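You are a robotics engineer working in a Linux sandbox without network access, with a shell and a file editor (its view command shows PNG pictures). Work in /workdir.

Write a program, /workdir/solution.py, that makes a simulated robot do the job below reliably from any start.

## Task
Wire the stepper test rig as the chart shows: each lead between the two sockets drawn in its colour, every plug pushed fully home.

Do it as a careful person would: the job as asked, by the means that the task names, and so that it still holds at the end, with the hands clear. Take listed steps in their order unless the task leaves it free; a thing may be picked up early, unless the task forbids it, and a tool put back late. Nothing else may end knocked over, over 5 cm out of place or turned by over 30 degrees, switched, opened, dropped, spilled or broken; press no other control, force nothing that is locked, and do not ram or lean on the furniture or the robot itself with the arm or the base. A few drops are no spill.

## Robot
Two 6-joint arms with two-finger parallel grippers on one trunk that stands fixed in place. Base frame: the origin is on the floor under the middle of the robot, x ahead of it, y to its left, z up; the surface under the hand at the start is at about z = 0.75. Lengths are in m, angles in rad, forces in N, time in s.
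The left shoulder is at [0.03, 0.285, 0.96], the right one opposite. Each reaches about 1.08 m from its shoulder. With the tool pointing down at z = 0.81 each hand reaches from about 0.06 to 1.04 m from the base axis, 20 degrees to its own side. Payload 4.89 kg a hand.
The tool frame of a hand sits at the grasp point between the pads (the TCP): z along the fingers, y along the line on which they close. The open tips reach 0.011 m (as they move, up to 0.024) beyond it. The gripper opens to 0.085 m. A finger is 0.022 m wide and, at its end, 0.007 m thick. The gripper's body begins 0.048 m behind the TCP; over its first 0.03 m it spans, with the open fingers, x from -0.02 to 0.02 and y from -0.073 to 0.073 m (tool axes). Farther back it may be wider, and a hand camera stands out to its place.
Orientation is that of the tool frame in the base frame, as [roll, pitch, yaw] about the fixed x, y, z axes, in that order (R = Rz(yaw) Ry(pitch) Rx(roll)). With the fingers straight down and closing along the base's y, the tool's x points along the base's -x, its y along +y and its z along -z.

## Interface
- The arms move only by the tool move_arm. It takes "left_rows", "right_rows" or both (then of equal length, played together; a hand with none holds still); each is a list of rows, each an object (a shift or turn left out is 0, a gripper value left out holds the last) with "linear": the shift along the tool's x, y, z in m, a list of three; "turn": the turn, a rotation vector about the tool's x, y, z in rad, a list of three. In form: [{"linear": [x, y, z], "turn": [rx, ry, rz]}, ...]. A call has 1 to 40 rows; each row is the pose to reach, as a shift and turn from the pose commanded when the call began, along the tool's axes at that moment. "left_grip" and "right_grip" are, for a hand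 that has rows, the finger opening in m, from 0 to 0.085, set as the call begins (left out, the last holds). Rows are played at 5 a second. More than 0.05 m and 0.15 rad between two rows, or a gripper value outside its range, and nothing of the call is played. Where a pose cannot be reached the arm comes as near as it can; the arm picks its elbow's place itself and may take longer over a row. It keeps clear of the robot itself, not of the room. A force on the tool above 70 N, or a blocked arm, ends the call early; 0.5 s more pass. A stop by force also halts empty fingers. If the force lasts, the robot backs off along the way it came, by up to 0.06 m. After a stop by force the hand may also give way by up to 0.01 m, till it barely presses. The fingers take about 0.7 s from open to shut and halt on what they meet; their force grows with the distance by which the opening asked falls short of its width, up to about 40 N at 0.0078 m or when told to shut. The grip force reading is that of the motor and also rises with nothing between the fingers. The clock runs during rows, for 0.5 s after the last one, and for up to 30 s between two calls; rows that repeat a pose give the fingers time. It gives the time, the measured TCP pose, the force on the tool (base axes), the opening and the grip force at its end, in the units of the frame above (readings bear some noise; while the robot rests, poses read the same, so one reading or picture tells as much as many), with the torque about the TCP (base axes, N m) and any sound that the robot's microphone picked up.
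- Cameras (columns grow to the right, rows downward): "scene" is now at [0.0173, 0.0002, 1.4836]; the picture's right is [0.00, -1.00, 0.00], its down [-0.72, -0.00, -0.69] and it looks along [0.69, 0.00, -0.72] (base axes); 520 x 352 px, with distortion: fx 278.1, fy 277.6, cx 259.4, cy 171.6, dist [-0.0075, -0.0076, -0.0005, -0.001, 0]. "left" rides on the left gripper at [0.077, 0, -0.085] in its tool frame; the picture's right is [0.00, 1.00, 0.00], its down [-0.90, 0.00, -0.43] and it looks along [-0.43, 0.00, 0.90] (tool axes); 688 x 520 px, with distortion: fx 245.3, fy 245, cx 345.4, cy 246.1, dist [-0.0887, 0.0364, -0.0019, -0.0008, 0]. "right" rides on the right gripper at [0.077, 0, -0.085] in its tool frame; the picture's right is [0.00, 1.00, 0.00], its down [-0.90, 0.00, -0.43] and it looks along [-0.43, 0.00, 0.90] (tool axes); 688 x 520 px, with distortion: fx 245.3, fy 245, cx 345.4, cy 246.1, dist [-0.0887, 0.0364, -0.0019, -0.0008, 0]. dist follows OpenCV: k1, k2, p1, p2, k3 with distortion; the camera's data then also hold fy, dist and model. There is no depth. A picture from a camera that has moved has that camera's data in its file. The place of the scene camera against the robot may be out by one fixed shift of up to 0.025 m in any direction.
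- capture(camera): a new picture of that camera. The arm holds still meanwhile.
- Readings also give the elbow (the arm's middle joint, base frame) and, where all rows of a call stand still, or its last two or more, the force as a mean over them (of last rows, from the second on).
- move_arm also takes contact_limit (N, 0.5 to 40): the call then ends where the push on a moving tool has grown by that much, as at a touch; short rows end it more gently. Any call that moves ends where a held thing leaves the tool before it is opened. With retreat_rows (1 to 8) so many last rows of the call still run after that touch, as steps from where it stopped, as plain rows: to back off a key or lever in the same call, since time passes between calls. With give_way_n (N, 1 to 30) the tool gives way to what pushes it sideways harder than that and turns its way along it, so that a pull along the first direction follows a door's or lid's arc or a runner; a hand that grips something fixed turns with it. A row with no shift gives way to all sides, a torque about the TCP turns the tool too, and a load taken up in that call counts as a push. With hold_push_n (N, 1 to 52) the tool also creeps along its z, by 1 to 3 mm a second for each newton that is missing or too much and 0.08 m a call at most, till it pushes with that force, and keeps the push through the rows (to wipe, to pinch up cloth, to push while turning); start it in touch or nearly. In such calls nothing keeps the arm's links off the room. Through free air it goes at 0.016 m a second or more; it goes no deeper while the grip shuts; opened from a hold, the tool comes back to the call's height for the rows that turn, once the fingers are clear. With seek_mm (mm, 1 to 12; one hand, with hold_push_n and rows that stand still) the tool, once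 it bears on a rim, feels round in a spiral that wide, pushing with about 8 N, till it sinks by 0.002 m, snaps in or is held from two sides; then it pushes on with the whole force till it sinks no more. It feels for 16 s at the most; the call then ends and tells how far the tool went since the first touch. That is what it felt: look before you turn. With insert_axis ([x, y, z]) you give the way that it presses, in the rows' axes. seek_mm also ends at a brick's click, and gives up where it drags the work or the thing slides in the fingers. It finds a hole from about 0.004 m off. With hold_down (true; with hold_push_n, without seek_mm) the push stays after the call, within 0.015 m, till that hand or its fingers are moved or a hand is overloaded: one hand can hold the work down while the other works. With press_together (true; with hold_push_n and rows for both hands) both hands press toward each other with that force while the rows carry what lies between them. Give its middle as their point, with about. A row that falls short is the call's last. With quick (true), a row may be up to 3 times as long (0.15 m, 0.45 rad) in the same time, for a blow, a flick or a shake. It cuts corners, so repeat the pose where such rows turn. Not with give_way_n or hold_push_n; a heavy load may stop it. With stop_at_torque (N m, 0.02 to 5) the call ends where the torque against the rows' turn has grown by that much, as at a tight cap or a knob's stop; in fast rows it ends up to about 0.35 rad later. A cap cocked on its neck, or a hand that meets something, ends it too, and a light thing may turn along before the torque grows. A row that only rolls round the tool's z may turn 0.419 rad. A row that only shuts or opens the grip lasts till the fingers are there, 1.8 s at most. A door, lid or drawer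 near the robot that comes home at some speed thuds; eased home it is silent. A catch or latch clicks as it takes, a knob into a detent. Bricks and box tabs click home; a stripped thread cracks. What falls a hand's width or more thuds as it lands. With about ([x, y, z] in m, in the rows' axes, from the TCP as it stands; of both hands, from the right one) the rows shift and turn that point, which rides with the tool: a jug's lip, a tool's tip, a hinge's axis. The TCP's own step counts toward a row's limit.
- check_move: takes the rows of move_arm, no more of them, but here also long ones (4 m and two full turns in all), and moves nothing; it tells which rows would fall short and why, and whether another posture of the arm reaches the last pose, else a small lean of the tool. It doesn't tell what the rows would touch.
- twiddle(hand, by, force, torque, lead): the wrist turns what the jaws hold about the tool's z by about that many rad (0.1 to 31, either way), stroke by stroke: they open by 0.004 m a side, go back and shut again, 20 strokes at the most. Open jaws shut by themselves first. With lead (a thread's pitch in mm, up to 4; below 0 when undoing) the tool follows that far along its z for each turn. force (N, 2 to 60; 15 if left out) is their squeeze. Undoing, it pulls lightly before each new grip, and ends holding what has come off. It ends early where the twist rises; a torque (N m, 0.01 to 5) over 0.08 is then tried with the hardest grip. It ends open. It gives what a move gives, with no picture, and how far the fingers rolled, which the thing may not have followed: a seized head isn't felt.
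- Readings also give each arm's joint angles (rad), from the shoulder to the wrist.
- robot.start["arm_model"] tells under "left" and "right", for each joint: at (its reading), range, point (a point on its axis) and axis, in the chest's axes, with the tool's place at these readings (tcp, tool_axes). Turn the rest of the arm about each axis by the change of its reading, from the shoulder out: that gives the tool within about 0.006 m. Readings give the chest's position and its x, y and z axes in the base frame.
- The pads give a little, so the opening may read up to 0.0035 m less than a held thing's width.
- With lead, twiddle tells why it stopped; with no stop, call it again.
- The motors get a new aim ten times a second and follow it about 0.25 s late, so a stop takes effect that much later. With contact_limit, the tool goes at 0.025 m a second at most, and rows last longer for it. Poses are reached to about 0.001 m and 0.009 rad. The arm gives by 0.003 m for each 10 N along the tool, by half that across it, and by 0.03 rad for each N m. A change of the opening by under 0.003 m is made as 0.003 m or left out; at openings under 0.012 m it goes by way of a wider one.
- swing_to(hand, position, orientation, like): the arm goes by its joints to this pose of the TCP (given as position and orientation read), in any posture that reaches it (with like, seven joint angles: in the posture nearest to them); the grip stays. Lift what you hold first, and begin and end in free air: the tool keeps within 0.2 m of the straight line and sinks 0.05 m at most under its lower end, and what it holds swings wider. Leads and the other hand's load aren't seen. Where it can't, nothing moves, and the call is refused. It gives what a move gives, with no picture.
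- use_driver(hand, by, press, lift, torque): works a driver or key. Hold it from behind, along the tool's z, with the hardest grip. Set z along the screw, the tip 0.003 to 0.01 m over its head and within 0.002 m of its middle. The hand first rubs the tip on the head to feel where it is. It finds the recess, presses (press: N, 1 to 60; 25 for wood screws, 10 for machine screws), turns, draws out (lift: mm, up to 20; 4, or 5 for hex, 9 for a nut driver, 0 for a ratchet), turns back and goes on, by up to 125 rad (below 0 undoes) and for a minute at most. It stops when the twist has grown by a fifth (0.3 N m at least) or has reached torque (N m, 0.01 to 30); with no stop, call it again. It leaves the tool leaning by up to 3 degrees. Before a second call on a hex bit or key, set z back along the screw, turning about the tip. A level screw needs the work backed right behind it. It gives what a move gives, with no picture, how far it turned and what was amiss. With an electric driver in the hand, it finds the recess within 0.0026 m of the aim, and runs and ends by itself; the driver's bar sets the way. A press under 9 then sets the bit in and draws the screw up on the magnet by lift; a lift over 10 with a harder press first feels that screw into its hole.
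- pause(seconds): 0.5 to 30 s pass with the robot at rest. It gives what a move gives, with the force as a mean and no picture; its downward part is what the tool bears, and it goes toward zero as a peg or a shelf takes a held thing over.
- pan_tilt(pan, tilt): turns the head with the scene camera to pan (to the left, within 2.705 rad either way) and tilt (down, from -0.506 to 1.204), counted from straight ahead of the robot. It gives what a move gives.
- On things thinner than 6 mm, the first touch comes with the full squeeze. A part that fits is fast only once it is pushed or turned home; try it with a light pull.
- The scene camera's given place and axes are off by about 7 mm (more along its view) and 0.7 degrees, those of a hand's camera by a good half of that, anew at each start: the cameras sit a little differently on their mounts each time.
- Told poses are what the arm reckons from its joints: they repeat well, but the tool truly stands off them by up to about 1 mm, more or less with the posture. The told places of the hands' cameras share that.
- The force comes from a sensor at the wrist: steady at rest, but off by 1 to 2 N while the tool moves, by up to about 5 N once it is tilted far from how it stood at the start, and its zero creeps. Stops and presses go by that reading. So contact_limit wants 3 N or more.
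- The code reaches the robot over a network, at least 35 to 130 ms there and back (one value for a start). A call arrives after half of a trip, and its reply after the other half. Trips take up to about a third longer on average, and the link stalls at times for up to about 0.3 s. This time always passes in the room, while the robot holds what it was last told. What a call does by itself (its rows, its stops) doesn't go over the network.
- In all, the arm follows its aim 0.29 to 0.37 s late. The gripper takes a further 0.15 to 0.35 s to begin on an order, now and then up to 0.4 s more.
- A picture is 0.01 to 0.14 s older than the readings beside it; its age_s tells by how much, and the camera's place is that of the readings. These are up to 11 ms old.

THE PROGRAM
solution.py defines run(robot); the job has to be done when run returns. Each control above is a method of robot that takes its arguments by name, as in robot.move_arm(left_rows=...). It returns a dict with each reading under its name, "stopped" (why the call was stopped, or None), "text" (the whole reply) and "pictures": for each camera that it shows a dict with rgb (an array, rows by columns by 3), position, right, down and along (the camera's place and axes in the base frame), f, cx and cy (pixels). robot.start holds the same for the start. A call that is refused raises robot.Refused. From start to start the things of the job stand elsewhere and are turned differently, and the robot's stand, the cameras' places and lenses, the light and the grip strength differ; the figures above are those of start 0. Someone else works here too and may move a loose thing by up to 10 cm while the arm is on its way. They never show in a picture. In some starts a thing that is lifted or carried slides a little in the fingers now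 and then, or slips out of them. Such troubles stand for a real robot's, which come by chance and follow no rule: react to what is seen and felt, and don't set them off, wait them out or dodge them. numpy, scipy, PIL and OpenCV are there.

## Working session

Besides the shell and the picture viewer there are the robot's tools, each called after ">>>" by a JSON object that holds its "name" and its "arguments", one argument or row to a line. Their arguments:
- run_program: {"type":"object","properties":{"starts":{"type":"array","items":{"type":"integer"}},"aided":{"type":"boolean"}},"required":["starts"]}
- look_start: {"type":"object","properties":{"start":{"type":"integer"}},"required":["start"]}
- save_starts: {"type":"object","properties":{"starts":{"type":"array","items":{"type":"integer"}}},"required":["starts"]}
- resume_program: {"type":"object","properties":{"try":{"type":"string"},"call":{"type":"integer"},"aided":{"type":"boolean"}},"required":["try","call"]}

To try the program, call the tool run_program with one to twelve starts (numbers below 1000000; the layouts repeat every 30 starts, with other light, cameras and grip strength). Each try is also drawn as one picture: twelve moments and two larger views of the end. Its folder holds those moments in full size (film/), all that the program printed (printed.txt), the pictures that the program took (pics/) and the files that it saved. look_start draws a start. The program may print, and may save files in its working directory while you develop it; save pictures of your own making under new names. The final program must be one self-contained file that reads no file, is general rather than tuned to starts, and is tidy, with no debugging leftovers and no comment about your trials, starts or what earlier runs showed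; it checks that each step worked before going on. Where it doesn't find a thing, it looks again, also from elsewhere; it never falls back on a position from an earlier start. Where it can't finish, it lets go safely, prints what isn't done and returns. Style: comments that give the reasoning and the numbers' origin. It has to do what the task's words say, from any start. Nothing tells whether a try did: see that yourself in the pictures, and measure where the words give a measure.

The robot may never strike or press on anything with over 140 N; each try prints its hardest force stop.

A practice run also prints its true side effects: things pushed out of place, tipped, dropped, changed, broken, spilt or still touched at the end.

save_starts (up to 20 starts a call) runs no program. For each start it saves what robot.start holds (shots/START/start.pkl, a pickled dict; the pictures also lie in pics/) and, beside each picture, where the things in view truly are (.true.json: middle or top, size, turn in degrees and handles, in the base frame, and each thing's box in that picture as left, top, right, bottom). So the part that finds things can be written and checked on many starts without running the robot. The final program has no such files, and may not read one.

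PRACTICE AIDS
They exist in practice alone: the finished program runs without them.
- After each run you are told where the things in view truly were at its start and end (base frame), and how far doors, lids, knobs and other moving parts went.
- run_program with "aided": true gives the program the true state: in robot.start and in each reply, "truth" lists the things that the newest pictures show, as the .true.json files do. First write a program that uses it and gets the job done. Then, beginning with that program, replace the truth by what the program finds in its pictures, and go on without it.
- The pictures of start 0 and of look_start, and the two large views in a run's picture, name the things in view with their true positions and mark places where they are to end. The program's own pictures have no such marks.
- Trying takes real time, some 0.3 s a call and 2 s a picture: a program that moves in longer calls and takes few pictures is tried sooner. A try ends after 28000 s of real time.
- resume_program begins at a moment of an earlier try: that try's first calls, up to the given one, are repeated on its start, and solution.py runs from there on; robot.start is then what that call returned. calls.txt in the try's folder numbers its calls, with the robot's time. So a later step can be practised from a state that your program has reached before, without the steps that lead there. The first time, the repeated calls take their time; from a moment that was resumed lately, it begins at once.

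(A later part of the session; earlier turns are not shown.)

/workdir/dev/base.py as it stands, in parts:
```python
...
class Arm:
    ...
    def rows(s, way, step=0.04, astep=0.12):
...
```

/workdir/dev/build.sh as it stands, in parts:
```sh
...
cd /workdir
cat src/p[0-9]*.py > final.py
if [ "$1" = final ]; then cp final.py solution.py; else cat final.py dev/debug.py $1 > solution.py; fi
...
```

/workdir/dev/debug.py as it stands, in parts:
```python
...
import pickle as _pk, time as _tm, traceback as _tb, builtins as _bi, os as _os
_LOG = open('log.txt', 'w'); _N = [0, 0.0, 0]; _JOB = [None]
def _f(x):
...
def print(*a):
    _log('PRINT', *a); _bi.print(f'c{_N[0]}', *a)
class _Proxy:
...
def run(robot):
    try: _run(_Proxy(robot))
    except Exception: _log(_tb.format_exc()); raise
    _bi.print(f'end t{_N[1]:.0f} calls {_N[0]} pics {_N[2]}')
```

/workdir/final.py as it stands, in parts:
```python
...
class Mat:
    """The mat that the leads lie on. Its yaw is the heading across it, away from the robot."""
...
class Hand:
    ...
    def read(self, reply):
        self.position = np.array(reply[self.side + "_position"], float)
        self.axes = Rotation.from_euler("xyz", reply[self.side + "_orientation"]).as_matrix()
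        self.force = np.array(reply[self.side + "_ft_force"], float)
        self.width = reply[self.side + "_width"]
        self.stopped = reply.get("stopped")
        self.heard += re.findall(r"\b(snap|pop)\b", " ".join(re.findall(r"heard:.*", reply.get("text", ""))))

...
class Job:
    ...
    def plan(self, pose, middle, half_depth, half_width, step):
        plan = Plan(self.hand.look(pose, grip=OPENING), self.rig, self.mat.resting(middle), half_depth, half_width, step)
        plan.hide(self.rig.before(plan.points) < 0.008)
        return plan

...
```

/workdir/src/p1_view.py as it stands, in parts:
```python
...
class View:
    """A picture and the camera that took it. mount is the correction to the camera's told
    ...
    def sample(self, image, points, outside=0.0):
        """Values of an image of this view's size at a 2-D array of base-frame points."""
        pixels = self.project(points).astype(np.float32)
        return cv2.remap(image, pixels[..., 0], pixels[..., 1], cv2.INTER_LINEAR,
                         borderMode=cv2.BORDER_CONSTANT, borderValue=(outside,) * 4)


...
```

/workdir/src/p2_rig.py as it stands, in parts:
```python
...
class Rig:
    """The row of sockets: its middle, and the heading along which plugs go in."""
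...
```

>>> {"name": "run_program", "arguments": {
  "starts": [0,1,3,4],
  "aided": true
}}

```text
start 0: the program ran to its end; ended at 1363 s after 827 calls; force stops 0; side effects: none; picture: runs/008_start0/film.png
truly, at the start (base frame, m): test lead middle [0.567, 0.053, 0.759]; banana plug middle [0.69, 0.072, 0.762], turned -91.0 degrees; banana plug middle [0.689, 0.03, 0.762], turned -91.0 degrees; test lead middle [0.565, -0.115, 0.759]; banana plug middle [0.687, -0.096, 0.762], turned -91.0 degrees; banana plug middle [0.686, -0.138, 0.762], turned -91.0 degrees; test lead middle [0.562, -0.283, 0.759]; banana plug middle [0.684, -0.264, 0.762], turned -91.0 degrees; banana plug middle [0.684, -0.306, 0.762], turned -91.0 degrees; test lead middle [0.56, -0.367, 0.759]; banana plug middle [0.683, -0.348, 0.762], turned -91.0 degrees; banana plug middle [0.682, -0.39, 0.762], turned -91.0 degrees; test lead middle [0.569, 0.137, 0.759]; banana plug middle [0.691, 0.156, 0.762], turned -91.0 degrees; banana plug middle [0.691, 0.114, 0.762], turned -91.0 degrees; test lead middle [0.566, -0.031, 0.759]
truly, at the end (base frame, m): test lead middle [0.689, 0.045, 0.787]; banana plug middle [0.787, 0.179, 0.8], turned -89.0 degrees; banana plug middle [0.789, -0.077, 0.8], turned -90.0 degrees; test lead middle [0.669, 0.1, 0.778]; banana plug middle [0.788, 0.141, 0.8], turned -90.0 degrees; banana plug middle [0.788, 0.064, 0.8], turned -90.0 degrees; test lead middle [0.491, -0.284, 0.758]; banana plug middle [0.609, -0.312, 0.762], turned -114.0 degrees; banana plug middle [0.606, -0.324, 0.762], turned -106.0 degrees; test lead middle [0.627, -0.226, 0.777]; banana plug middle [0.789, -0.113, 0.8], turned -89.0 degrees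; banana plug middle [0.583, -0.396, 0.762], turned -126.0 degrees; test lead middle [0.46, 0.159, 0.753]; banana plug middle [0.584, 0.149, 0.762], turned -101.0 degrees; banana plug middle [0.577, 0.137, 0.762], turned -93.0 degrees; test lead middle [0.625, -0.174, 0.77]
ug did not snap into MOTOR 2
c257 yellow lead: the plug did not snap into MOTOR 2
c267 yellow lead: something lies under the fingers
c275 yellow lead: something lies under the fingers
c305 black lead: the plug did not snap into DRIVER GND
c323 black lead: the plug did not snap into DRIVER GND
c350 orange lead: the hand did not arrive (out of reach)
c358 orange lead: something lies under the fingers
c366 orange lead: something lies under the fingers
c374 orange lead: something lies under the fingers
c382 orange lead: something lies under the fingers
c390 orange lead: something lies under the fingers
c398 blue lead: something lies under the fingers
c428 blue lead: the plug did not snap into MOTOR 1
c446 blue lead: the plug did not snap into MOTOR 1
c464 blue lead: the plug did not snap into MOTOR 1
c482 blue lead: the plug did not snap into MOTOR 1
c500 blue lead: the plug did not snap into MOTOR 1
c510 green lead: something lies under the fingers
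c518 green lead: something lies under the fingers
c526 green lead: something lies under the fingers
c534 green lead: something lies under the fingers
c542 green lead: something lies under the fingers
c550 green lead: something lies under the fingers
c558 yellow lead: something lies under the fingers
c566 yellow lead: something lies under the fingers
c574 yellow lead: something lies under the fingers
c582 yellow lead: something lies under the fingers
c590 yellow lead: something lies under the fingers
c598 yellow lead: something lies under the fingers
c609 orange lead: the hand did not arrive (out of reach)
c620 orange lead: the hand did not arrive (out of reach)
c631 orange lead: the hand did not arrive (out of reach)
c642 orange lead: the hand did not arrive (out of reach)
c656 orange lead: something lies under the fingers
c667 orange lead: the hand did not arrive (out of reach)
c683 blue lead: the plug did not snap into MOTOR 1
c701 blue lead: the plug did not snap into MOTOR 1
c719 blue lead: the plug did not snap into MOTOR 1
c737 blue lead: the plug did not snap into MOTOR 1
c755 blue lead: the plug did not snap into MOTOR 1
c773 blue lead: the plug did not snap into MOTOR 1
c783 green lead: something lies under the fingers
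c791 green lead: something lies under the fingers
c799 green lead: something lies under the fingers
c807 green lead: something lies under the fingers
c815 green lead: something lies under the fingers
c823 green lead: something lies under the fingers
c827 home: 8
end t1363 calls 827 pics 159

start 1: the program ran to its end; ended at 1275 s after 787 calls; force stops 12, the hardest at 70 N; side effects: none; picture: runs/008_start1/film.png
truly, at the start (base frame, m): test lead middle [0.427, 0.048, 0.759]; banana plug middle [0.549, 0.069, 0.762], turned -90.0 degrees; banana plug middle [0.549, 0.027, 0.762], turned -90.0 degrees; test lead middle [0.427, -0.12, 0.759]; banana plug middle [0.55, -0.099, 0.762], turned -90.0 degrees; banana plug middle [0.55, -0.141, 0.762], turned -90.0 degrees; test lead middle [0.427, -0.288, 0.759]; banana plug middle [0.55, -0.267, 0.762], turned -90.0 degrees; banana plug middle [0.55, -0.309, 0.762], turned -90.0 degrees; test lead middle [0.427, -0.372, 0.759]; banana plug middle [0.549, -0.351, 0.762], turned -90.0 degrees; banana plug middle [0.55, -0.393, 0.762], turned -90.0 degrees; test lead middle [0.427, 0.132, 0.759]; banana plug middle [0.549, 0.153, 0.762], turned -90.0 degrees; banana plug middle [0.549, 0.111, 0.762], turned -90.0 degrees; test lead middle [0.427, -0.036, 0.759]
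truly, at the end (base frame, m): test lead middle [0.444, -0.157, 0.765]; banana plug middle [0.423, 0.027, 0.756], turned -17.0 degrees; banana plug middle [0.408, -0.3, 0.765], turned -175.0 degrees; test lead middle [0.504, 0.089, 0.781]; banana plug middle [0.614, 0.114, 0.8], turned -90.0 degrees; banana plug middle [0.614, 0.037, 0.8], turned -90.0 degrees; test lead middle [0.352, -0.449, 0.756]; banana plug middle [0.476, -0.466, 0.762], turned -109.0 degrees; banana plug middle [0.464, -0.478, 0.762], turned -90.0 degrees; test lead middle [0.429, -0.439, 0.764]; banana plug middle [0.469, -0.533, 0.764], turned -143.0 degrees; banana plug middle [0.463, -0.565, 0.762], turned -164.0 degrees; test lead middle [0.44, -0.201, 0.759]; banana plug middle [0.574, -0.074, 0.762], turned 159.0 degrees; banana plug middle [0.412, -0.213, 0.764], turned 73.0 degrees; test lead middle [0.459, -0.286, 0.769]
m after the stop); the commanded pose is now the measured one)
c639 black lead: the hand did not arrive (stopped in row 10 (right hand): the force on the tool passed its limit at 70 N (the readings are from after the stop); the commanded pose is now the measured one)
c647 black lead: something lies under the fingers
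c655 orange lead: something lies under the fingers
c662 orange lead: the hand did not arrive (stopped in row 10 (right hand): the force on the tool passed its limit at 70 N (the readings are from after the stop); the commanded pose is now the measured one)
c669 orange lead: the hand did not arrive (stopped in row 10 (right hand): the force on the tool passed its limit at 70 N (the readings are from after the stop); the commanded pose is now the measured one)
c677 orange lead: something lies under the fingers
c685 orange lead: something lies under the fingers
c692 orange lead: the hand did not arrive (stopped in row 10 (right hand): the force on the tool passed its limit at 70 N (the readings are from after the stop); the commanded pose is now the measured one)
c700 blue lead: something lies under the fingers
c708 blue lead: something lies under the fingers
c716 blue lead: something lies under the fingers
c723 blue lead: the hand did not arrive (stopped in row 10 (right hand): the force on the tool passed its limit at 70 N (the readings are from after the stop); the commanded pose is now the measured one)
c731 blue lead: something lies under the fingers
c738 blue lead: the hand did not arrive (stopped in row 10 (right hand): the force on the tool passed its limit at 70 N (the readings are from after the stop); the commanded pose is now the measured one)
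c746 green lead: something lies under the fingers
c753 green lead: the hand did not arrive (stopped in row 10 (right hand): the force on the tool passed its limit at 70 N (the readings are from after the stop); the commanded pose is now the measured one)
c761 green lead: something lies under the fingers
c769 green lead: something lies under the fingers
c776 green lead: the hand did not arrive (stopped in row 10 (right hand): the force on the tool passed its limit at 70 N (the readings are from after the stop); the commanded pose is now the measured one)
c783 green lead: the hand did not arrive (stopped in row 10 (right hand): the force on the tool passed its limit at 70 N (the readings are from after the stop); the commanded pose is now the measured one)
c787 home: 5
end t1275 calls 787 pics 170

start 3: the program ran to its end; ended at 1000 s after 689 calls; force stops 0; side effects: none; picture: runs/008_start3/film.png
truly, at the start (base frame, m): test lead middle [0.527, -0.052, 0.759]; banana plug middle [0.65, -0.031, 0.762], turned -90.0 degrees; banana plug middle [0.65, -0.073, 0.762], turned -90.0 degrees; test lead middle [0.528, -0.22, 0.759]; banana plug middle [0.65, -0.199, 0.762], turned -90.0 degrees; banana plug middle [0.65, -0.241, 0.762], turned -90.0 degrees; test lead middle [0.528, -0.388, 0.759]; banana plug middle [0.65, -0.367, 0.762], turned -90.0 degrees; banana plug middle [0.65, -0.409, 0.762], turned -90.0 degrees; test lead middle [0.527, -0.472, 0.759]; banana plug middle [0.65, -0.451, 0.762], turned -90.0 degrees; banana plug middle [0.65, -0.493, 0.762], turned -90.0 degrees; test lead middle [0.527, 0.032, 0.759]; banana plug middle [0.649, 0.053, 0.762], turned -90.0 degrees; banana plug middle [0.649, 0.011, 0.762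], turned -90.0 degrees; test lead middle [0.528, -0.136, 0.759]
truly, at the end (base frame, m): test lead middle [0.527, -0.052, 0.759]; banana plug middle [0.65, -0.031, 0.762], turned -90.0 degrees; banana plug middle [0.65, -0.073, 0.762], turned -90.0 degrees; test lead middle [0.395, -0.223, 0.75]; banana plug middle [0.515, -0.206, 0.762], turned -89.0 degrees; banana plug middle [0.517, -0.245, 0.762], turned -94.0 degrees; test lead middle [0.421, -0.381, 0.755]; banana plug middle [0.551, -0.412, 0.762], turned -107.0 degrees; banana plug middle [0.521, -0.417, 0.762], turned -92.0 degrees; test lead middle [0.398, -0.489, 0.75]; banana plug middle [0.52, -0.452, 0.762], turned -74.0 degrees; banana plug middle [0.517, -0.493, 0.762], turned -86.0 degrees; test lead middle [0.398, 0.037, 0.75]; banana plug middle [0.516, 0.046, 0.762], turned -90.0 degrees; banana plug middle [0.521, 0.002, 0.762], turned -105.0 degrees; test lead middle [0.395, -0.139, 0.75]
ingers
c325 orange lead: something lies under the fingers
c333 blue lead: something lies under the fingers
c341 blue lead: something lies under the fingers
c349 blue lead: something lies under the fingers
c357 blue lead: something lies under the fingers
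c365 blue lead: something lies under the fingers
c373 blue lead: something lies under the fingers
c381 green lead: something lies under the fingers
c389 green lead: something lies under the fingers
c397 green lead: something lies under the fingers
c405 green lead: something lies under the fingers
c413 green lead: something lies under the fingers
c421 green lead: something lies under the fingers
c427 red lead: the black plug is no longer there
c433 red lead: the black plug is no longer there
c439 red lead: the black plug is no longer there
c445 red lead: the black plug is no longer there
c451 red lead: the black plug is no longer there
c457 red lead: the black plug is no longer there
c465 yellow lead: something lies under the fingers
c473 yellow lead: something lies under the fingers
c481 yellow lead: something lies under the fingers
c489 yellow lead: something lies under the fingers
c497 yellow lead: something lies under the fingers
c505 yellow lead: something lies under the fingers
c511 black lead: the black plug is no longer there
c517 black lead: the black plug is no longer there
c523 black lead: the black plug is no longer there
c529 black lead: the black plug is no longer there
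c535 black lead: the black plug is no longer there
c541 black lead: the black plug is no longer there
c549 orange lead: something lies under the fingers
c557 orange lead: something lies under the fingers
c565 orange lead: something lies under the fingers
c573 orange lead: something lies under the fingers
c581 orange lead: something lies under the fingers
c589 orange lead: something lies under the fingers
c597 blue lead: something lies under the fingers
c605 blue lead: something lies under the fingers
c613 blue lead: something lies under the fingers
c621 blue lead: something lies under the fingers
c629 blue lead: something lies under the fingers
c637 blue lead: something lies under the fingers
c645 green lead: something lies under the fingers
c653 green lead: something lies under the fingers
c661 green lead: something lies under the fingers
c669 green lead: something lies under the fingers
c677 green lead: something lies under the fingers
c685 green lead: something lies under the fingers
c689 home: 2
end t1000 calls 689 pics 178

start 4: the program ran to its end; ended at 1974 s after 1150 calls; force stops 1, the hardest at 76 N; side effects: none; picture: runs/008_start4/film.png
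truly, at the start (base frame, m): test lead middle [0.477, -0.002, 0.759]; banana plug middle [0.599, 0.019, 0.762], turned -90.0 degrees; banana plug middle [0.6, -0.023, 0.762], turned -90.0 degrees; test lead middle [0.477, -0.17, 0.759]; banana plug middle [0.6, -0.149, 0.762], turned -90.0 degrees; banana plug middle [0.6, -0.191, 0.762], turned -90.0 degrees; test lead middle [0.478, -0.338, 0.759]; banana plug middle [0.6, -0.317, 0.762], turned -90.0 degrees; banana plug middle [0.6, -0.359, 0.762], turned -90.0 degrees; test lead middle [0.477, -0.422, 0.759]; banana plug middle [0.6, -0.401, 0.762], turned -90.0 degrees; banana plug middle [0.6, -0.443, 0.762], turned -90.0 degrees; test lead middle [0.477, 0.082, 0.759]; banana plug middle [0.599, 0.103, 0.762], turned -90.0 degrees; banana plug middle [0.599, 0.061, 0.762], turned -90.0 degrees; test lead middle [0.478, -0.086, 0.759]
truly, at the end (base frame, m): test lead middle [0.491, -0.157, 0.769]; banana plug middle [0.544, -0.006, 0.762], turned -37.0 degrees; banana plug middle [0.629, -0.213, 0.803], turned -73.0 degrees; test lead middle [0.509, -0.092, 0.857]; banana plug middle [0.562, -0.006, 0.805], turned -73.0 degrees; banana plug middle [0.586, -0.079, 0.805], turned -72.0 degrees; test lead middle [0.416, -0.394, 0.759]; banana plug middle [0.531, -0.42, 0.762], turned -113.0 degrees; banana plug middle [0.534, -0.434, 0.762], turned -102.0 degrees; test lead middle [0.514, -0.344, 0.772]; banana plug middle [0.64, -0.248, 0.803], turned -73.0 degrees; banana plug middle [0.54, -0.506, 0.758], turned -120.0 degrees; test lead middle [0.585, -0.417, 0.784]; banana plug middle [0.65, -0.282, 0.803], turned -73.0 degrees; banana plug middle [0.71, -0.477, 0.801], turned -72.0 degrees;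 test lead middle [0.575, -0.421, 0.783]
nto DRIVER GND
c476 black lead: the plug did not snap into SUPPLY -
c493 black lead: the plug did not snap into SUPPLY -
c511 black lead: the plug did not snap into DRIVER GND
c529 black lead: the plug did not snap into DRIVER GND
c546 black lead: the plug did not snap into SUPPLY -
c576 orange lead: the black plug is no longer there
c582 orange lead: the black plug is no longer there
c588 orange lead: the black plug is no longer there
c594 orange lead: the black plug is no longer there
c600 orange lead: the black plug is no longer there
c606 orange lead: the black plug is no longer there
c633 blue lead: the plug did not snap into DRIVER A
c651 blue lead: the plug did not snap into DRIVER A
c684 blue lead: the plug did not snap into MOTOR 1
c702 blue lead: the plug did not snap into MOTOR 1
c720 blue lead: the plug did not snap into MOTOR 1
c738 blue lead: the plug did not snap into MOTOR 1
c792 green lead: the plug did not snap into DRIVER B
c825 white lead: the plug did not snap into DRIVER D
c835 white lead: something lies under the fingers
c843 white lead: something lies under the fingers
c851 white lead: something lies under the fingers
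c859 white lead: something lies under the fingers
c867 white lead: something lies under the fingers
c883 yellow lead: the plug did not snap into DRIVER C
c901 yellow lead: the plug did not snap into DRIVER C
c934 black lead: the plug did not snap into DRIVER GND
c952 black lead: the plug did not snap into DRIVER GND
c970 black lead: the plug did not snap into DRIVER GND
c988 black lead: the plug did not snap into DRIVER GND
c1006 black lead: the plug did not snap into DRIVER GND
c1039 black lead: the plug did not snap into SUPPLY -
c1057 orange lead: the orange plug is no longer there
c1065 orange lead: the orange plug is no longer there
c1077 orange lead: the orange plug is no longer there
c1082 orange lead: the hand did not arrive (stopped in row 6 (right hand): the force on the tool passed its limit at 76 N (the readings are from after the stop); the commanded pose is now the measured one)
c1096 orange lead: cannot find a orange plug
c1110 orange lead: cannot find a orange plug
c1116 blue lead: the blue plug is no longer there
c1122 blue lead: the blue plug is no longer there
c1128 blue lead: the blue plug is no longer there
c1134 blue lead: the blue plug is no longer there
c1140 blue lead: the blue plug is no longer there
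c1146 blue lead: the blue plug is no longer there
c1150 home: 9
end t1974 calls 1150 pics 194
```

```bash
cd /workdir && sed -i "s/    _log('PRINT', \*a); _bi.print(f'c{_N\[0\]}', \*a)/    _log('PRINT', *a); _P.append(' '.join(map(str, a)))/; s/^_LOG = open/_P = []; _LOG = open/; s/_bi.print(f'end t{_N\[1\]:.0f} calls {_N\[0\]} pics {_N\[2\]}')/_bi.print(f'prints {len(_P)}', _P[-1][:150] if _P else '')/" dev/debug.py && sed -n '1,62p' runs/008_start0/log.txt | cut -c1-190
```

```text
c1 t3   . move 0  [ 0.5988 -0.2944  1.0921] F [ 0.6 -0.2  0.2] w85.1 g0 
c2 t5   . move 7  [ 0.8266 -0.1173  1.1524] F [-4.2  1.5 -2.6] w85.1 g0 
c3 t5   pic 0
c4 t8   . move 7  [ 0.6927 -0.1162  0.9109] F [-3.9  1.5 -2.3] w85.1 g0 
c5 t8   pic 1
c6 t10   . move 5  [ 0.757  -0.2794  0.936 ] F [-2.7  0.6 -1.6] w85.1 g0 
c7 t10   pic 2
c8 t12   . move 9  [ 0.7584 -0.2387  0.9343] F [-1.8  0.3 -0.6] w85.1 g0 
c9 t12   pic 3
c10 t14   . move 5  [ 0.7788 -0.1085  0.9393] F [-1.6  0.  -0.3] w85.1 g0 
c11 t14   pic 4
c12 t16   . move 5  [0.7574 0.0207 0.9353] F [-2.4  0.4 -1.4] w85.1 g0 
c13 t16   pic 5
c14 t19   . move 9  [0.7584 0.0611 0.9351] F [-1.7  0.8 -0.7] w85.1 g0 
c15 t19   pic 6
c16 t22   . move 6  u-6.0 d166.4 z1016.6 F [ 0.5 -0.3  0. ] w85.1 g0 
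c17 t22   pic 7
c17 t22 rig [ 0.794  -0.1076  0.7991] 0.45 mat [ 0.5937 -0.1166  0.756 ] -1.0 mount [-0.6  2.  -2.9  2.4  4.9  0.3] {'black': (0, 5), 'red': (1, 2), 'orange': (3, 4), 'yellow': (8, 11), 'gre
c18 t24   . move 2 {'right_gri': 0.026} u-0.3 d109.8 z1005.7 F [ 0.1 -0.5  0.1] w25.8 g0 
c19 t24   pic 8
c19 t24 loose_plugs (black,Plan) -> (Plug([u179 d113 z762],-0deg,0.78),Plug([u136 d114 z762],-0deg,0.80))
c19 t24 loose_plugs (red,Plan) -> (Plug([u12 d117 z762],-1deg,0.89),Plug([u-31 d118 z762],-2deg,0.89))
c19 t24 loose_plugs (orange,Plan) -> (Plug([u-157 d121 z762],-2deg,0.77),Plug([u-198 d122 z762],-1deg,0.79))
c19 t24 loose_plugs (yellow,Plan) -> (Plug([u96 d114 z762],-1deg,0.82),Plug([u53 d115 z762],-1deg,0.80))
c19 t24 loose_plugs (green,Plan) -> (Plug([u262 d111 z762],-1deg,0.85),Plug([u222 d112 z762],0deg,0.89))
c19 t24 loose_plugs (blue,Plan) -> (Plug([u-240 d123 z762],-1deg,0.90),Plug([u-281 d125 z762],-1deg,0.90))
c19 t24 loose_plugs (white,Plan) -> (Plug([u-72 d118 z762],-0deg,0.80),Plug([u-115 d119 z762],-2deg,0.82))
c19 t24 order () -> (red,white,yellow,black,orange,blue,green)
c19 t24 WIRE (red)
c20 t28   . move 1 {'right_gri': 0.026} u-0.3 d109.8 z1005.7 F [ 0.2 -0.3  0.1] w25.8 g0 
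c21 t28   pic 9
c21 t28 next_move (red,Plan) -> (black,Plug([u136 d114 z762],-0deg,0.80),[u136 d228 z762])
c22 t31   . move 5 {'right_gri': 0.026} u137.8 d84.7 z857.2 F [-1.2  0.  -0.1] w25.8 g0 
c23 t31   pic 10
c24 t32   . move 3  u137.2 d127.1 z802.9 F [-1.7  0.6 -0.4] w25.8 g0 
c25 t34   . move 1 {'contact_l': 6} u138.1 d127.8 z783.0 F [-1.2  0.3 -0.2] w25.8 g0 
c26 t35   . move 1 {'right_gri': 0.0} u138.1 d127.7 z783.2 F [-1.   0.3  0.2] w12.2 g40 
c26 t35 pick (black,Plug([u136 d114 z762],-0deg,0.80)) -> Plug([u138 d121 z762],-2deg,0.73) hold [ 6.8 21. ]
c26 t35 LAY_DOWN ([u136 d228 z762])
c27 t38   . move 8  u136.5 d235.5 z794.5 F [-1.3  0.  -0.1] w12.2 g40 
c28 t39   . move 1 {'contact_l': 6} u136.5 d234.5 z783.1 F [-1.  -0.2  0.6] w12.2 g40 stopped in row 1 (right hand): the force on the tool changed by as much as was asked; the commanded pose
c29 t40   . move 1 {'right_gri': 0.026} u136.4 d234.6 z783.1 F [-1.6  0.4 -0.4] w25.8 g0 
c30 t42   . move 3  u136.7 d252.9 z850.7 F [-1.2  0.2 -1. ] w25.8 g0 
c31 t44   . move 6 {'right_gri': 0.026} u-1.4 d110.1 z1005.9 F [-0.1 -0.3 -0.4] w25.8 g0 
c32 t44   pic 11
c32 t44 next_move (red,Plan) -> (black,Plug([u179 d116 z762],4deg,0.78),[u179 d228 z762])
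c33 t46   . move 6 {'right_gri': 0.026} u178.2 d86.9 z854.0 F [-1.5  0.1 -0.4] w25.8 g0 
c34 t46   pic 12
c35 t48   . move 2  u179.8 d127.1 z803.9 F [-1.3  0.5 -0.3] w25.8 g0 
c36 t49   . move 1 {'contact_l': 6} u179.8 d128.2 z783.1 F [-1.4  0.  -0.1] w25.8 g0 
c37 t51   . move 1 {'right_gri': 0.0} u179.8 d128.2 z783.3 F [-1.5  0.1  0.2] w12.2 g40 
c37 t51 pick (black,Plug([u179 d116 z762],4deg,0.78)) -> Plug([u180 d121 z762],4deg,0.77) hold [ 7.4 21.1]
c37 t51 LAY_DOWN ([u179 d228 z762])
c38 t53   . move 8  u178.0 d235.9 z794.8 F [-1.4  0.3 -0.7] w12.2 g40 
c39 t54   . move 1 {'contact_l': 6} u179.1 d234.5 z783.7 F [-1.4  0.1 -0.4] w12.2 g40 
c40 t56   . move 1 {'right_gri': 0.026} u179.3 d234.6 z782.7 F [-1.4  0.6 -0.6] w25.8 g0 
c41 t57   . move 3  u178.2 d252.4 z851.0 F [-1.5  0.6 -0.6] w25.8 g0 
c42 t59   . move 7 {'right_gri': 0.026} u0.2 d109.8 z1005.7 F [ 0.2 -0.5 -0.1] w25.8 g0 
c43 t59   pic 13
c43 t59 next_move (red,Plan) -> (green,Plug([u221 d112 z762],0deg,0.89),[u221 d228 z762])
c44 t63   . move 6 {'right_gri': 0.026} u222.1 d82.3 z855.8 F [-1.4  0.4 -0.5] w25.8 g0 
c45 t63   pic 14
```

```bash
cd /workdir && cat > dev/lib.py <<'EOF'
import pickle,glob,sys,time
exec(''.join(open(f).read() for f in sorted(glob.glob('src/p[0-9]*.py'))))
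np.set_printoptions(precision=2,suppress=True,linewidth=200)
def load(run):
    S=[]
    with open(f'runs/{run}/snaps.pk','rb') as f:
        while True:
            try: S.append(pickle.load(f))
            except Exception: break
    return S
def rgb(s): return cv2.imdecode(np.frombuffer(s['png'],np.uint8),1)[:,:,::-1]
def view(s): return View(dict(s,rgb=rgb(s)),s['mount'])
def rig_of(s): return Rig(*s['rig'])
def mat_of(s): return Mat(s['mat'][0][:2],s['mat'][1])
COL={'red':(0,0,255),'orange':(0,140,255),'yellow':(0,255,255),'green':(0,200,0),'blue':(255,60,0),'black':(255,0,255),'white':(255,255,255)}
def show(plan):
    a=np.nan_to_num(plan.view.sample(plan.view.rgb,plan.points))[:,:,::-1]
    b=sum(plan.share[n][...,None]*np.array(c) for n,c in COL.items())+30*plan.seen[...,None]
    return np.clip(np.hstack([a,b]),0,255).astype(np.uint8)
def sheet(ims,cols,out='v/a.png'):
    o=[np.ascontiguousarray(i) for i in ims]; h=max(i.shape[0] for i in o); w=max(i.shape[1] for i in o)
    o=[cv2.copyMakeBorder(i,0,h-i.shape[0],0,w-i.shape[1],0) for i in o]
    while len(o)%cols: o.append(np.zeros_like(o[0]))
    cv2.imwrite(out,np.vstack([np.hstack(o[i:i+cols]) for i in range(0,len(o),cols)]))
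def crop(s,tag,w=500,rows=(0,330),gain=True):
    im=rgb(s)[rows[0]:rows[1],:,::-1].astype(np.float32)
    if gain: im=np.clip(im*min(2.2,220/np.percentile(im,99)),0,255)
    im=cv2.resize(im.astype(np.uint8),None,fx=w/im.shape[1],fy=w/im.shape[1],interpolation=cv2.INTER_AREA)
    cv2.putText(im,tag,(4,im.shape[0]-6),0,0.55,(0,255,255),2); return im
EOF
cat > dev/m.py <<'EOF'
exec(open('dev/lib.py').read())
# usage: m.py cols width run:idx,idx run:idx ...
ims=[]
for a in sys.argv[3:]:
    r,idx=a.split(':'); S=load(r)
    ims+=[crop(S[i],f"{r[9:]}#{i} c{S[i]['call']}",int(sys.argv[2])) for i in eval('['+idx+']')]
sheet(ims,int(sys.argv[1]))
EOF
grep -E "next_move|pick|PRINT|PLUG_IN" runs/008_start0/log.txt | sed 's/ z762//g; s/Plug//g; s/,Plan//' | sed -n '5,62p' | cut -c1-130
```

```text
c43 t59 next_move (red) -> (green,([u221 d112],0deg,0.89),[u221 d228])
c48 t68 pick (green,([u221 d112],0deg,0.89)) -> ([u222 d112],-1deg,0.92) hold [ 6.8 21.2]
c54 t76 next_move (red) -> (green,([u262 d115],1deg,0.85),[u262 d228])
c59 t85 pick (green,([u262 d115],1deg,0.85)) -> ([u264 d115],3deg,0.93) hold [ 6.7 21.5]
c65 t93 next_move (red) -> (red,([u11 d117],-1deg,0.88),1)
c70 t103 pick (red,([u11 d117],-1deg,0.88)) -> ([u12 d117],-1deg,0.95) hold [ 6.7 20.7]
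c70 t103 PLUG_IN (1)
c79 t117 next_move (red) -> (red,([u-15 d116],-58deg,0.88),2)
c84 t125 pick (red,([u-15 d116],-58deg,0.88)) -> ([u-14 d116],-58deg,0.91) hold [ 7.2 21.1]
c84 t125 PLUG_IN (2)
c93 t139 next_move (white) -> (orange,([u-198 d122],-1deg,0.80),[u-198 d228])
c98 t147 pick (orange,([u-198 d122],-1deg,0.80)) -> ([u-198 d123],-1deg,0.91) hold [ 7.2 21. ]
c104 t156 next_move (white) -> (orange,([u-160 d143],-2deg,0.80),[u-160 d228])
c109 t163 pick (orange,([u-160 d143],-2deg,0.80)) -> ([u-160 d144],-2deg,0.90) hold [ 7.5 21.6]
c115 t171 next_move (white) -> (blue,([u-281 d124],-1deg,0.90),[u-281 d228])
c120 t181 pick (blue,([u-281 d124],-1deg,0.90)) -> ([u-282 d125],-1deg,0.92) hold [ 6.2 21.3]
c126 t190 next_move (white) -> (blue,([u-240 d128],2deg,0.90),[u-240 d228])
c131 t201 pick (blue,([u-240 d128],2deg,0.90)) -> ([u-240 d129],3deg,0.91) hold [ 6.7 21.4]
c137 t210 next_move (white) -> (white,([u-115 d119],-2deg,0.81),13)
c142 t220 pick (white,([u-115 d119],-2deg,0.81)) -> ([u-114 d120],-1deg,0.90) hold [ 6.9 20.9]
c142 t220 PLUG_IN (13)
c151 t234 next_move (white) -> (white,([u-75 d116],27deg,0.82),9)
c156 t241 pick (white,([u-75 d116],27deg,0.82)) -> ([u-75 d117],28deg,0.90) hold [ 7.5 20.6]
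c156 t241 PLUG_IN (9)
c166 t259 next_move (yellow) -> (yellow,([u53 d115],-1deg,0.80),[u-144 d228])
c171 t269 pick (yellow,([u53 d115],-1deg,0.80)) -> ([u53 d116],-2deg,0.86) hold [ 7. 21.]
c177 t279 next_move (yellow) -> (yellow,([u94 d115],24deg,0.81),8)
c182 t289 pick (yellow,([u94 d115],24deg,0.81)) -> ([u94 d115],25deg,0.89) hold [ 7.2 20.7]
c182 t289 PLUG_IN (8)
c192 t305 next_move (yellow) -> (yellow,([u-147 d219],-62deg,0.81),11)
c197 t314 pick (yellow,([u-147 d219],-62deg,0.81)) -> ([u-147 d220],-62deg,0.86) hold [ 6.9 21.8]
c197 t314 PLUG_IN (11)
c204 t329 PRINT yellow lead: the plug did not snap into MOTOR 2
c210 t338 next_move (yellow) -> (yellow,([u-158 d218],-42deg,0.78),11)
c215 t346 pick (yellow,([u-158 d218],-42deg,0.78)) -> ([u-157 d218],-43deg,0.85) hold [ 7.1 21.1]
c215 t346 PLUG_IN (11)
c222 t361 PRINT yellow lead: the plug did not snap into MOTOR 2
c228 t370 next_move (yellow) -> (yellow,([u-164 d214],-33deg,0.77),11)
c233 t378 pick (yellow,([u-164 d214],-33deg,0.77)) -> ([u-165 d214],-34deg,0.82) hold [ 7.3 21.3]
c233 t378 PLUG_IN (11)
c240 t392 PRINT yellow lead: the plug did not snap into MOTOR 2
c246 t400 next_move (yellow) -> (yellow,([u-171 d211],-30deg,0.78),11)
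c251 t408 pick (yellow,([u-171 d211],-30deg,0.78)) -> ([u-172 d211],-30deg,0.81) hold [ 6.9 26.2]
c251 t408 PLUG_IN (11)
c257 t418 PRINT yellow lead: the plug did not snap into MOTOR 2
c263 t427 next_move (yellow) -> (yellow,([u-177 d208],-24deg,0.76),11)
c267 t433 PRINT yellow lead: something lies under the fingers
c271 t438 next_move (yellow) -> (yellow,([u-178 d208],-25deg,0.76),11)
c275 t444 PRINT yellow lead: something lies under the fingers
c279 t448 next_move (black) -> (black,([u178 d221],-5deg,0.74),0)
c284 t457 pick (black,([u178 d221],-5deg,0.74)) -> ([u179 d223],-6deg,0.79) hold [ 6.7 21. ]
c284 t457 PLUG_IN (0)
c293 t472 next_move (black) -> (black,([u147 d176],-40deg,0.75),5)
c298 t480 pick (black,([u147 d176],-40deg,0.75)) -> ([u147 d177],-39deg,0.76) hold [ 6.9 20.3]
c298 t480 PLUG_IN (5)
c305 t496 PRINT black lead: the plug did not snap into DRIVER GND
c311 t504 next_move (black) -> (black,([u140 d175],9deg,0.77),5)
c316 t512 pick (black,([u140 d175],9deg,0.77)) -> ([u141 d182],6deg,0.73) hold [ 6.9 20.9]
```

```bash
cd /workdir && sh_() { grep -E "^c($2) " runs/$1/log.txt | grep -v pic | sed "s/stopped in row/stop/; s/(right hand).*asked//; s/; the commanded pose is now the measured one//; s/ \. move//" | cut -c1-170; }; sh_ 008_start0 "7[1-7]|15[7-9]|16[0-3]|19[89]|20[0-4]|299|30[0-5]"; python3 dev/m.py 3 600 008_start0:10,21,35,39,41,43
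```

```text
c71 t107   15  u247.8 d49.3 z820.9 F [-1.4  0.3 -0.5] w12.2 g40 
c72 t108   1  u248.0 d45.2 z819.7 F [-1.4  0.3 -0.7] w12.2 g40 
c73 t110   5 {'contact_l': 9} u248.5 d28.6 z820.7 F [-8.6 -1.2  2. ] w12.2 g39 
c74 t111   4 {'contact_l': 22} u248.5 d22.8 z820.5 F [-3.   0.5  1.1] w12.2 g39 stop 4 ; the commanded pose now lies on the row's line, as far along as the tool got heard
c75 t112   1  u248.3 d23.0 z820.1 F [-2.1  0.1  1.3] w12.2 g40 
c76 t114   1 {'right_gri': 0.026} u248.3 d22.7 z819.2 F [-1.4  0.5 -0.5] w25.8 g0 
c77 t115   3  u248.5 d41.3 z886.6 F [-1.   0.5 -0.9] w25.8 g0 
c157 t244   12  u-114.6 d49.7 z820.3 F [-1.4  0.7 -0.5] w12.2 g40 
c158 t245   1  u-114.7 d46.3 z819.0 F [-1.5  1.  -0.6] w12.2 g40 
c159 t247   5 {'contact_l': 9} u-114.9 d38.9 z819.3 F [-2.   1.7  0.6] w12.2 g40 stop 4 ; the commanded pose now lies on the row's line, as far along as the tool got
c160 t252   2 {'hold_push': 12, 'seek_mm': 5} u-113.8 d27.2 z821.1 F [-2.4  1.5  0.6] w12.2 g40 stop 2 (right hand): it sank and bears again, or is held from two sides
c161 t254   4 {'contact_l': 22} u-113.7 d22.4 z821.2 F [-2.1  0.8 -2.2] w12.2 g40 stop 4 ; the commanded pose now lies on the row's line, as far along as the tool got hea
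c162 t255   1  u-113.7 d22.4 z821.2 F [-2.3  0.8 -1.4] w12.2 g40 
c163 t256   1 {'right_gri': 0.026} u-113.7 d22.4 z821.2 F [-1.5  1.1 -0.5] w25.8 g0 
c198 t319   20  u-210.1 d48.7 z819.7 F [-1.4  1.  -0.4] w12.2 g39 
c199 t320   1  u-211.2 d45.8 z820.6 F [-1.7  1.  -0.5] w12.2 g40 
c200 t322   5 {'contact_l': 9} u-210.9 d35.6 z821.6 F [-1.9  1.3 -0.5] w12.2 g40 stop 5 ; the commanded pose now lies on the row's line, as far along as the tool got
c201 t325   2 {'hold_push': 12, 'seek_mm': 5} u-209.7 d25.4 z823.3 F [-2.7  1.2  0.2] w12.2 g40 stop 2 (right hand): it sank and bears again, or is held from two sides
c202 t327   3 {'contact_l': 22} u-209.7 d25.2 z823.2 F [-3.8  1.   1.7] w12.2 g40 stop 3 ; the commanded pose now lies on the row's line, as far along as the tool got
c203 t328   1  u-209.7 d25.5 z823.0 F [-2.7  1.2 -0.4] w12.2 g40 
c204 t329   3  u-209.7 d49.5 z823.1 F [-0.9  0.8 -0.4] w12.2 g40 
c204 t329 PRINT yellow lead: the plug did not snap into MOTOR 2
c204 t329 RECOVER ()
c204 t329 LAY_DOWN ([u-147 d220 z762])
c299 t484   15  u29.6 d48.9 z819.5 F [-1.4  1.1 -0.4] w12.2 g40 
c300 t485   1  u28.7 d45.5 z819.2 F [-1.7  1.3 -0.6] w12.2 g40 
c301 t486   5 {'contact_l': 9} u28.8 d38.3 z819.4 F [-1.8  0.8 -1. ] w12.2 g40 stop 5 ; the commanded pose now lies on the row's line, as far along as the tool got
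c302 t492   2 {'hold_push': 12, 'seek_mm': 5} u30.3 d27.6 z822.1 F [-3.2  1.2 -0.6] w12.2 g40 stop 2 (right hand): it sank and bears again, or is held from two sides
c303 t494   4 {'contact_l': 22} u30.5 d27.4 z822.1 F [-4.4  0.6 -0.9] w12.2 g40 stop 4 ; the commanded pose now lies on the row's line, as far along as the tool got
c304 t495   1  u30.3 d27.6 z821.8 F [-2.4  0.8 -1.1] w12.2 g40 
c305 t496   3  u30.2 d50.1 z821.7 F [-0.8  0.8 -0.5] w12.2 g40 
c305 t496 PRINT black lead: the plug did not snap into DRIVER GND
c305 t496 RECOVER ()
c305 t496 LAY_DOWN ([u147 d177 z762])
```

View /workdir/v/a.png

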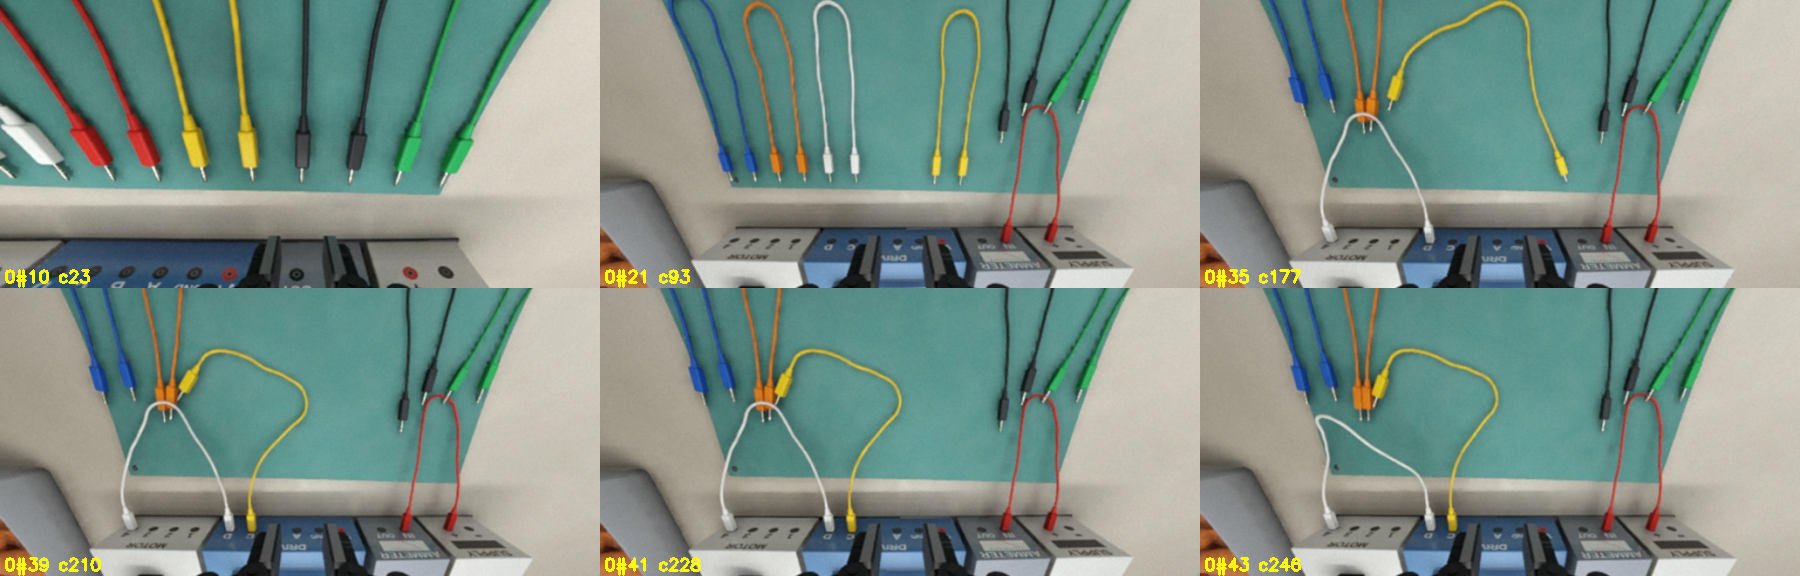

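```bash
cd /workdir && cat > dev/ins.py <<'EOF'
import re,sys
for run in sys.argv[1:]:
    L=open(f'runs/{run}/log.txt').read().split('\n'); print(run,[l for l in L if ' rig [' in l][0][8:50])
    for i,l in enumerate(L):
        if 'PLUG_IN' in l:
            out=l.split()[0]+' s'+l.split()[-1]+L[i-1].split('hold')[-1]
            for m in L[i+2:i+12]:
                if '  .' not in m or 'right_gri' in m: break
                g=re.search(r'u(\S+) d(\S+) z(\S+) F \[(.*?)\]',m); k=re.search(r"'(contact_l|hold_push)': (\d+)",m)
                if k or m is L[i+2]: out+=f" |{k.group(1)[0]+k.group(2) if k else ''} {g[1]},{g[2]},{g[3]} F{float(g[4].split()[0]):.0f}{'!' if 'stopped' in m else ''}{' SNAP' if 'snap' in m else ''}"
            print(' ',out)
EOF
python3 dev/ins.py 008_start0 | head -16;  python3 dev/ins.py 008_start4 | head -14; python3 dev/m.py 3 600 008_start4:9,25,45,65 008_start1:9,25,35,45 008_start3:10
```

```text
008_start0 rig [ 0.794  -0.1076  0.7991] 0.45 mat [ 0
  c70 s(1) [ 6.7 20.7] | 248.0,45.2,819.7 F-1 |c9 248.5,28.6,820.7 F-9 |c22 248.5,22.8,820.5 F-3! SNAP
  c84 s(2) [ 7.2 21.1] | 169.8,45.7,820.0 F-1 |c9 171.0,28.8,820.7 F-4 |c22 171.2,21.3,821.1 F-23 SNAP
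  c142 s(13) [ 6.9 20.9] | -282.5,44.8,820.6 F-2 |c9 -281.9,28.3,821.3 F-6 |c22 -281.8,21.5,821.1 F-7! SNAP
  c156 s(9) [ 7.5 20.6] | -114.7,46.3,819.0 F-2 |c9 -114.9,38.9,819.3 F-2! |h12 -113.8,27.2,821.1 F-2! |c22 -113.7,22.4,821.2 F-2! SNAP
  c182 s(8) [ 7.2 20.7] | -79.0,46.2,818.9 F-2 |c9 -78.4,38.4,819.3 F-2! |h12 -77.3,26.5,821.3 F-3! |c22 -77.4,21.7,821.0 F-3! SNAP
  c197 s(11) [ 6.9 21.8] | -211.2,45.8,820.6 F-2 |c9 -210.9,35.6,821.6 F-2! |h12 -209.7,25.4,823.3 F-3! |c22 -209.7,25.2,823.2 F-4!
  c215 s(11) [ 7.1 21.1] | -210.8,45.9,820.3 F-2 |c9 -211.4,37.9,820.2 F-1! |h12 -210.2,25.7,821.9 F-3! |c22 -210.1,25.6,822.0 F-4!
  c233 s(11) [ 7.3 21.3] | -210.7,46.0,820.2 F-2 |c9 -210.5,37.0,821.4 F-3! |h12 -209.6,25.7,822.9 F-3! |c22 -209.6,25.6,822.9 F-4!
  c251 s(11) [ 6.9 26.2] | -210.8,45.5,825.2 F-2 |c9 -210.1,28.5,825.6 F-5 |c22 -210.2,23.9,825.7 F-7!
  c284 s(0) [ 6.7 21. ] | 285.5,44.9,820.6 F-2 |c9 286.3,29.7,820.6 F-10 |c22 286.5,22.4,820.4 F-0! SNAP
  c298 s(5) [ 6.9 20.3] | 28.7,45.5,819.2 F-2 |c9 28.8,38.3,819.4 F-2! |h12 30.3,27.6,822.1 F-3! |c22 30.5,27.4,822.1 F-4!
  c316 s(5) [ 6.9 20.9] | 29.5,46.2,819.5 F-2 |c9 29.6,44.4,820.3 F-2! |h12 30.6,32.5,822.2 F-4! |c22 30.8,30.8,821.9 F2!
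  c334 s(5) [ 7.5 21.1] | 29.4,46.1,819.7 F-2 |c9 29.9,33.4,820.7 F-3! |c22 30.3,28.5,820.6 F-4! SNAP
  c407 s(6) [ 6.9 21.1] | -6.9,45.3,820.7 F-2 |c9 -5.8,29.1,820.8 F-5 |c22 -5.7,22.1,821.0 F-6! SNAP
  c421 s(10) [ 7.1 21.2] | -175.0,45.7,820.3 F-2 |c9 -175.2,36.8,820.3 F-3! |h12 -173.3,29.9,823.4 F-2! |c22 -173.3,29.6,823.5 F-4!
008_start4 rig [ 0.6832 -0.1529  0.7992] 3.48 mat [ 0
  c70 s(1) [ 7.  21.4] | 247.7,46.0,819.5 F-0 |c9 248.0,39.5,819.9 F-1! |h12 245.1,27.1,821.6 F-2! |c22 245.2,22.1,822.0 F-1! SNAP
  c85 s(2) [ 6.9 21.3] | 169.8,46.0,821.2 F0 |c9 169.5,39.5,821.0 F0! |h12 168.8,28.5,822.4 F-2! |c22 168.9,28.5,822.4 F-2!
  c103 s(2) [ 7.  21.1] | 170.4,45.1,820.4 F0 |c9 169.9,40.9,820.3 F-1! |h12 168.0,28.2,822.2 F-1! |c22 168.0,23.9,821.9 F8! SNAP
  c162 s(13) [ 7.1 21.2] | -282.7,45.8,820.3 F-1 |c9 -283.1,39.6,819.9 F-1! |h12 -285.0,26.5,821.8 F-2! |c22 -285.0,23.8,821.4 F6!
  c180 s(13) [ 6.3 23.4] | -282.6,44.2,823.1 F-0 |c9 -282.6,37.1,822.6 F-1! |h12 -284.7,24.4,824.0 F-2! |c22 -284.8,21.2,824.2 F6!
  c198 s(13) [ 6.9 22. ] | -283.0,45.5,821.4 F-0 |c9 -284.3,35.4,820.8 F-1! |h12 -285.6,24.0,821.3 F-2! |c22 -285.5,18.8,821.5 F-17 SNAP
  c213 s(9) [ 7.2 20.2] | -115.1,45.8,818.8 F-0 |c9 -115.3,36.8,819.2 F-2! |h12 -116.9,24.3,821.9 F-2! |c22 -116.8,23.8,822.1 F-3!
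  c231 s(9) [ 6.7 21.1] | -115.5,45.0,820.3 F-1 |c9 -114.3,35.2,820.2 F-1! |h12 -116.8,22.9,822.0 F-1! |c22 -116.8,22.7,822.2 F-3!
  c249 s(9) [ 7.5 21.1] | -114.8,46.3,820.7 F-0 |c9 -115.5,35.8,820.2 F-2! |h12 -116.8,23.9,822.5 F-2! |c22 -116.7,23.6,822.7 F-1!
  c267 s(9) [ 7.2 21.5] | -113.9,46.2,820.1 F-0 |c9 -114.6,35.6,820.0 F-1! |h12 -116.6,22.4,822.4 F-2! |c22 -116.6,22.4,822.4 F-3!
  c318 s(11) [ 6.6 20.8] | -209.8,44.6,820.4 F-1 |c9 -210.1,37.4,819.1 F-2! |h12 -213.3,24.5,821.8 F-2! |c22 -213.3,21.0,821.8 F6!
  c336 s(11) [ 6.7 20.9] | -210.6,45.5,819.9 F-1 |c9 -210.7,36.1,819.9 F-2! |h12 -212.7,23.5,820.9 F-2! |c22 -212.8,18.9,821.2 F-15 SNAP
  c351 s(8) [ 8.  20.7] | -79.2,47.3,820.2 F-0 |c9 -78.7,33.8,819.6 F-1! |c22 -78.7,33.8,819.8 F-2!
```

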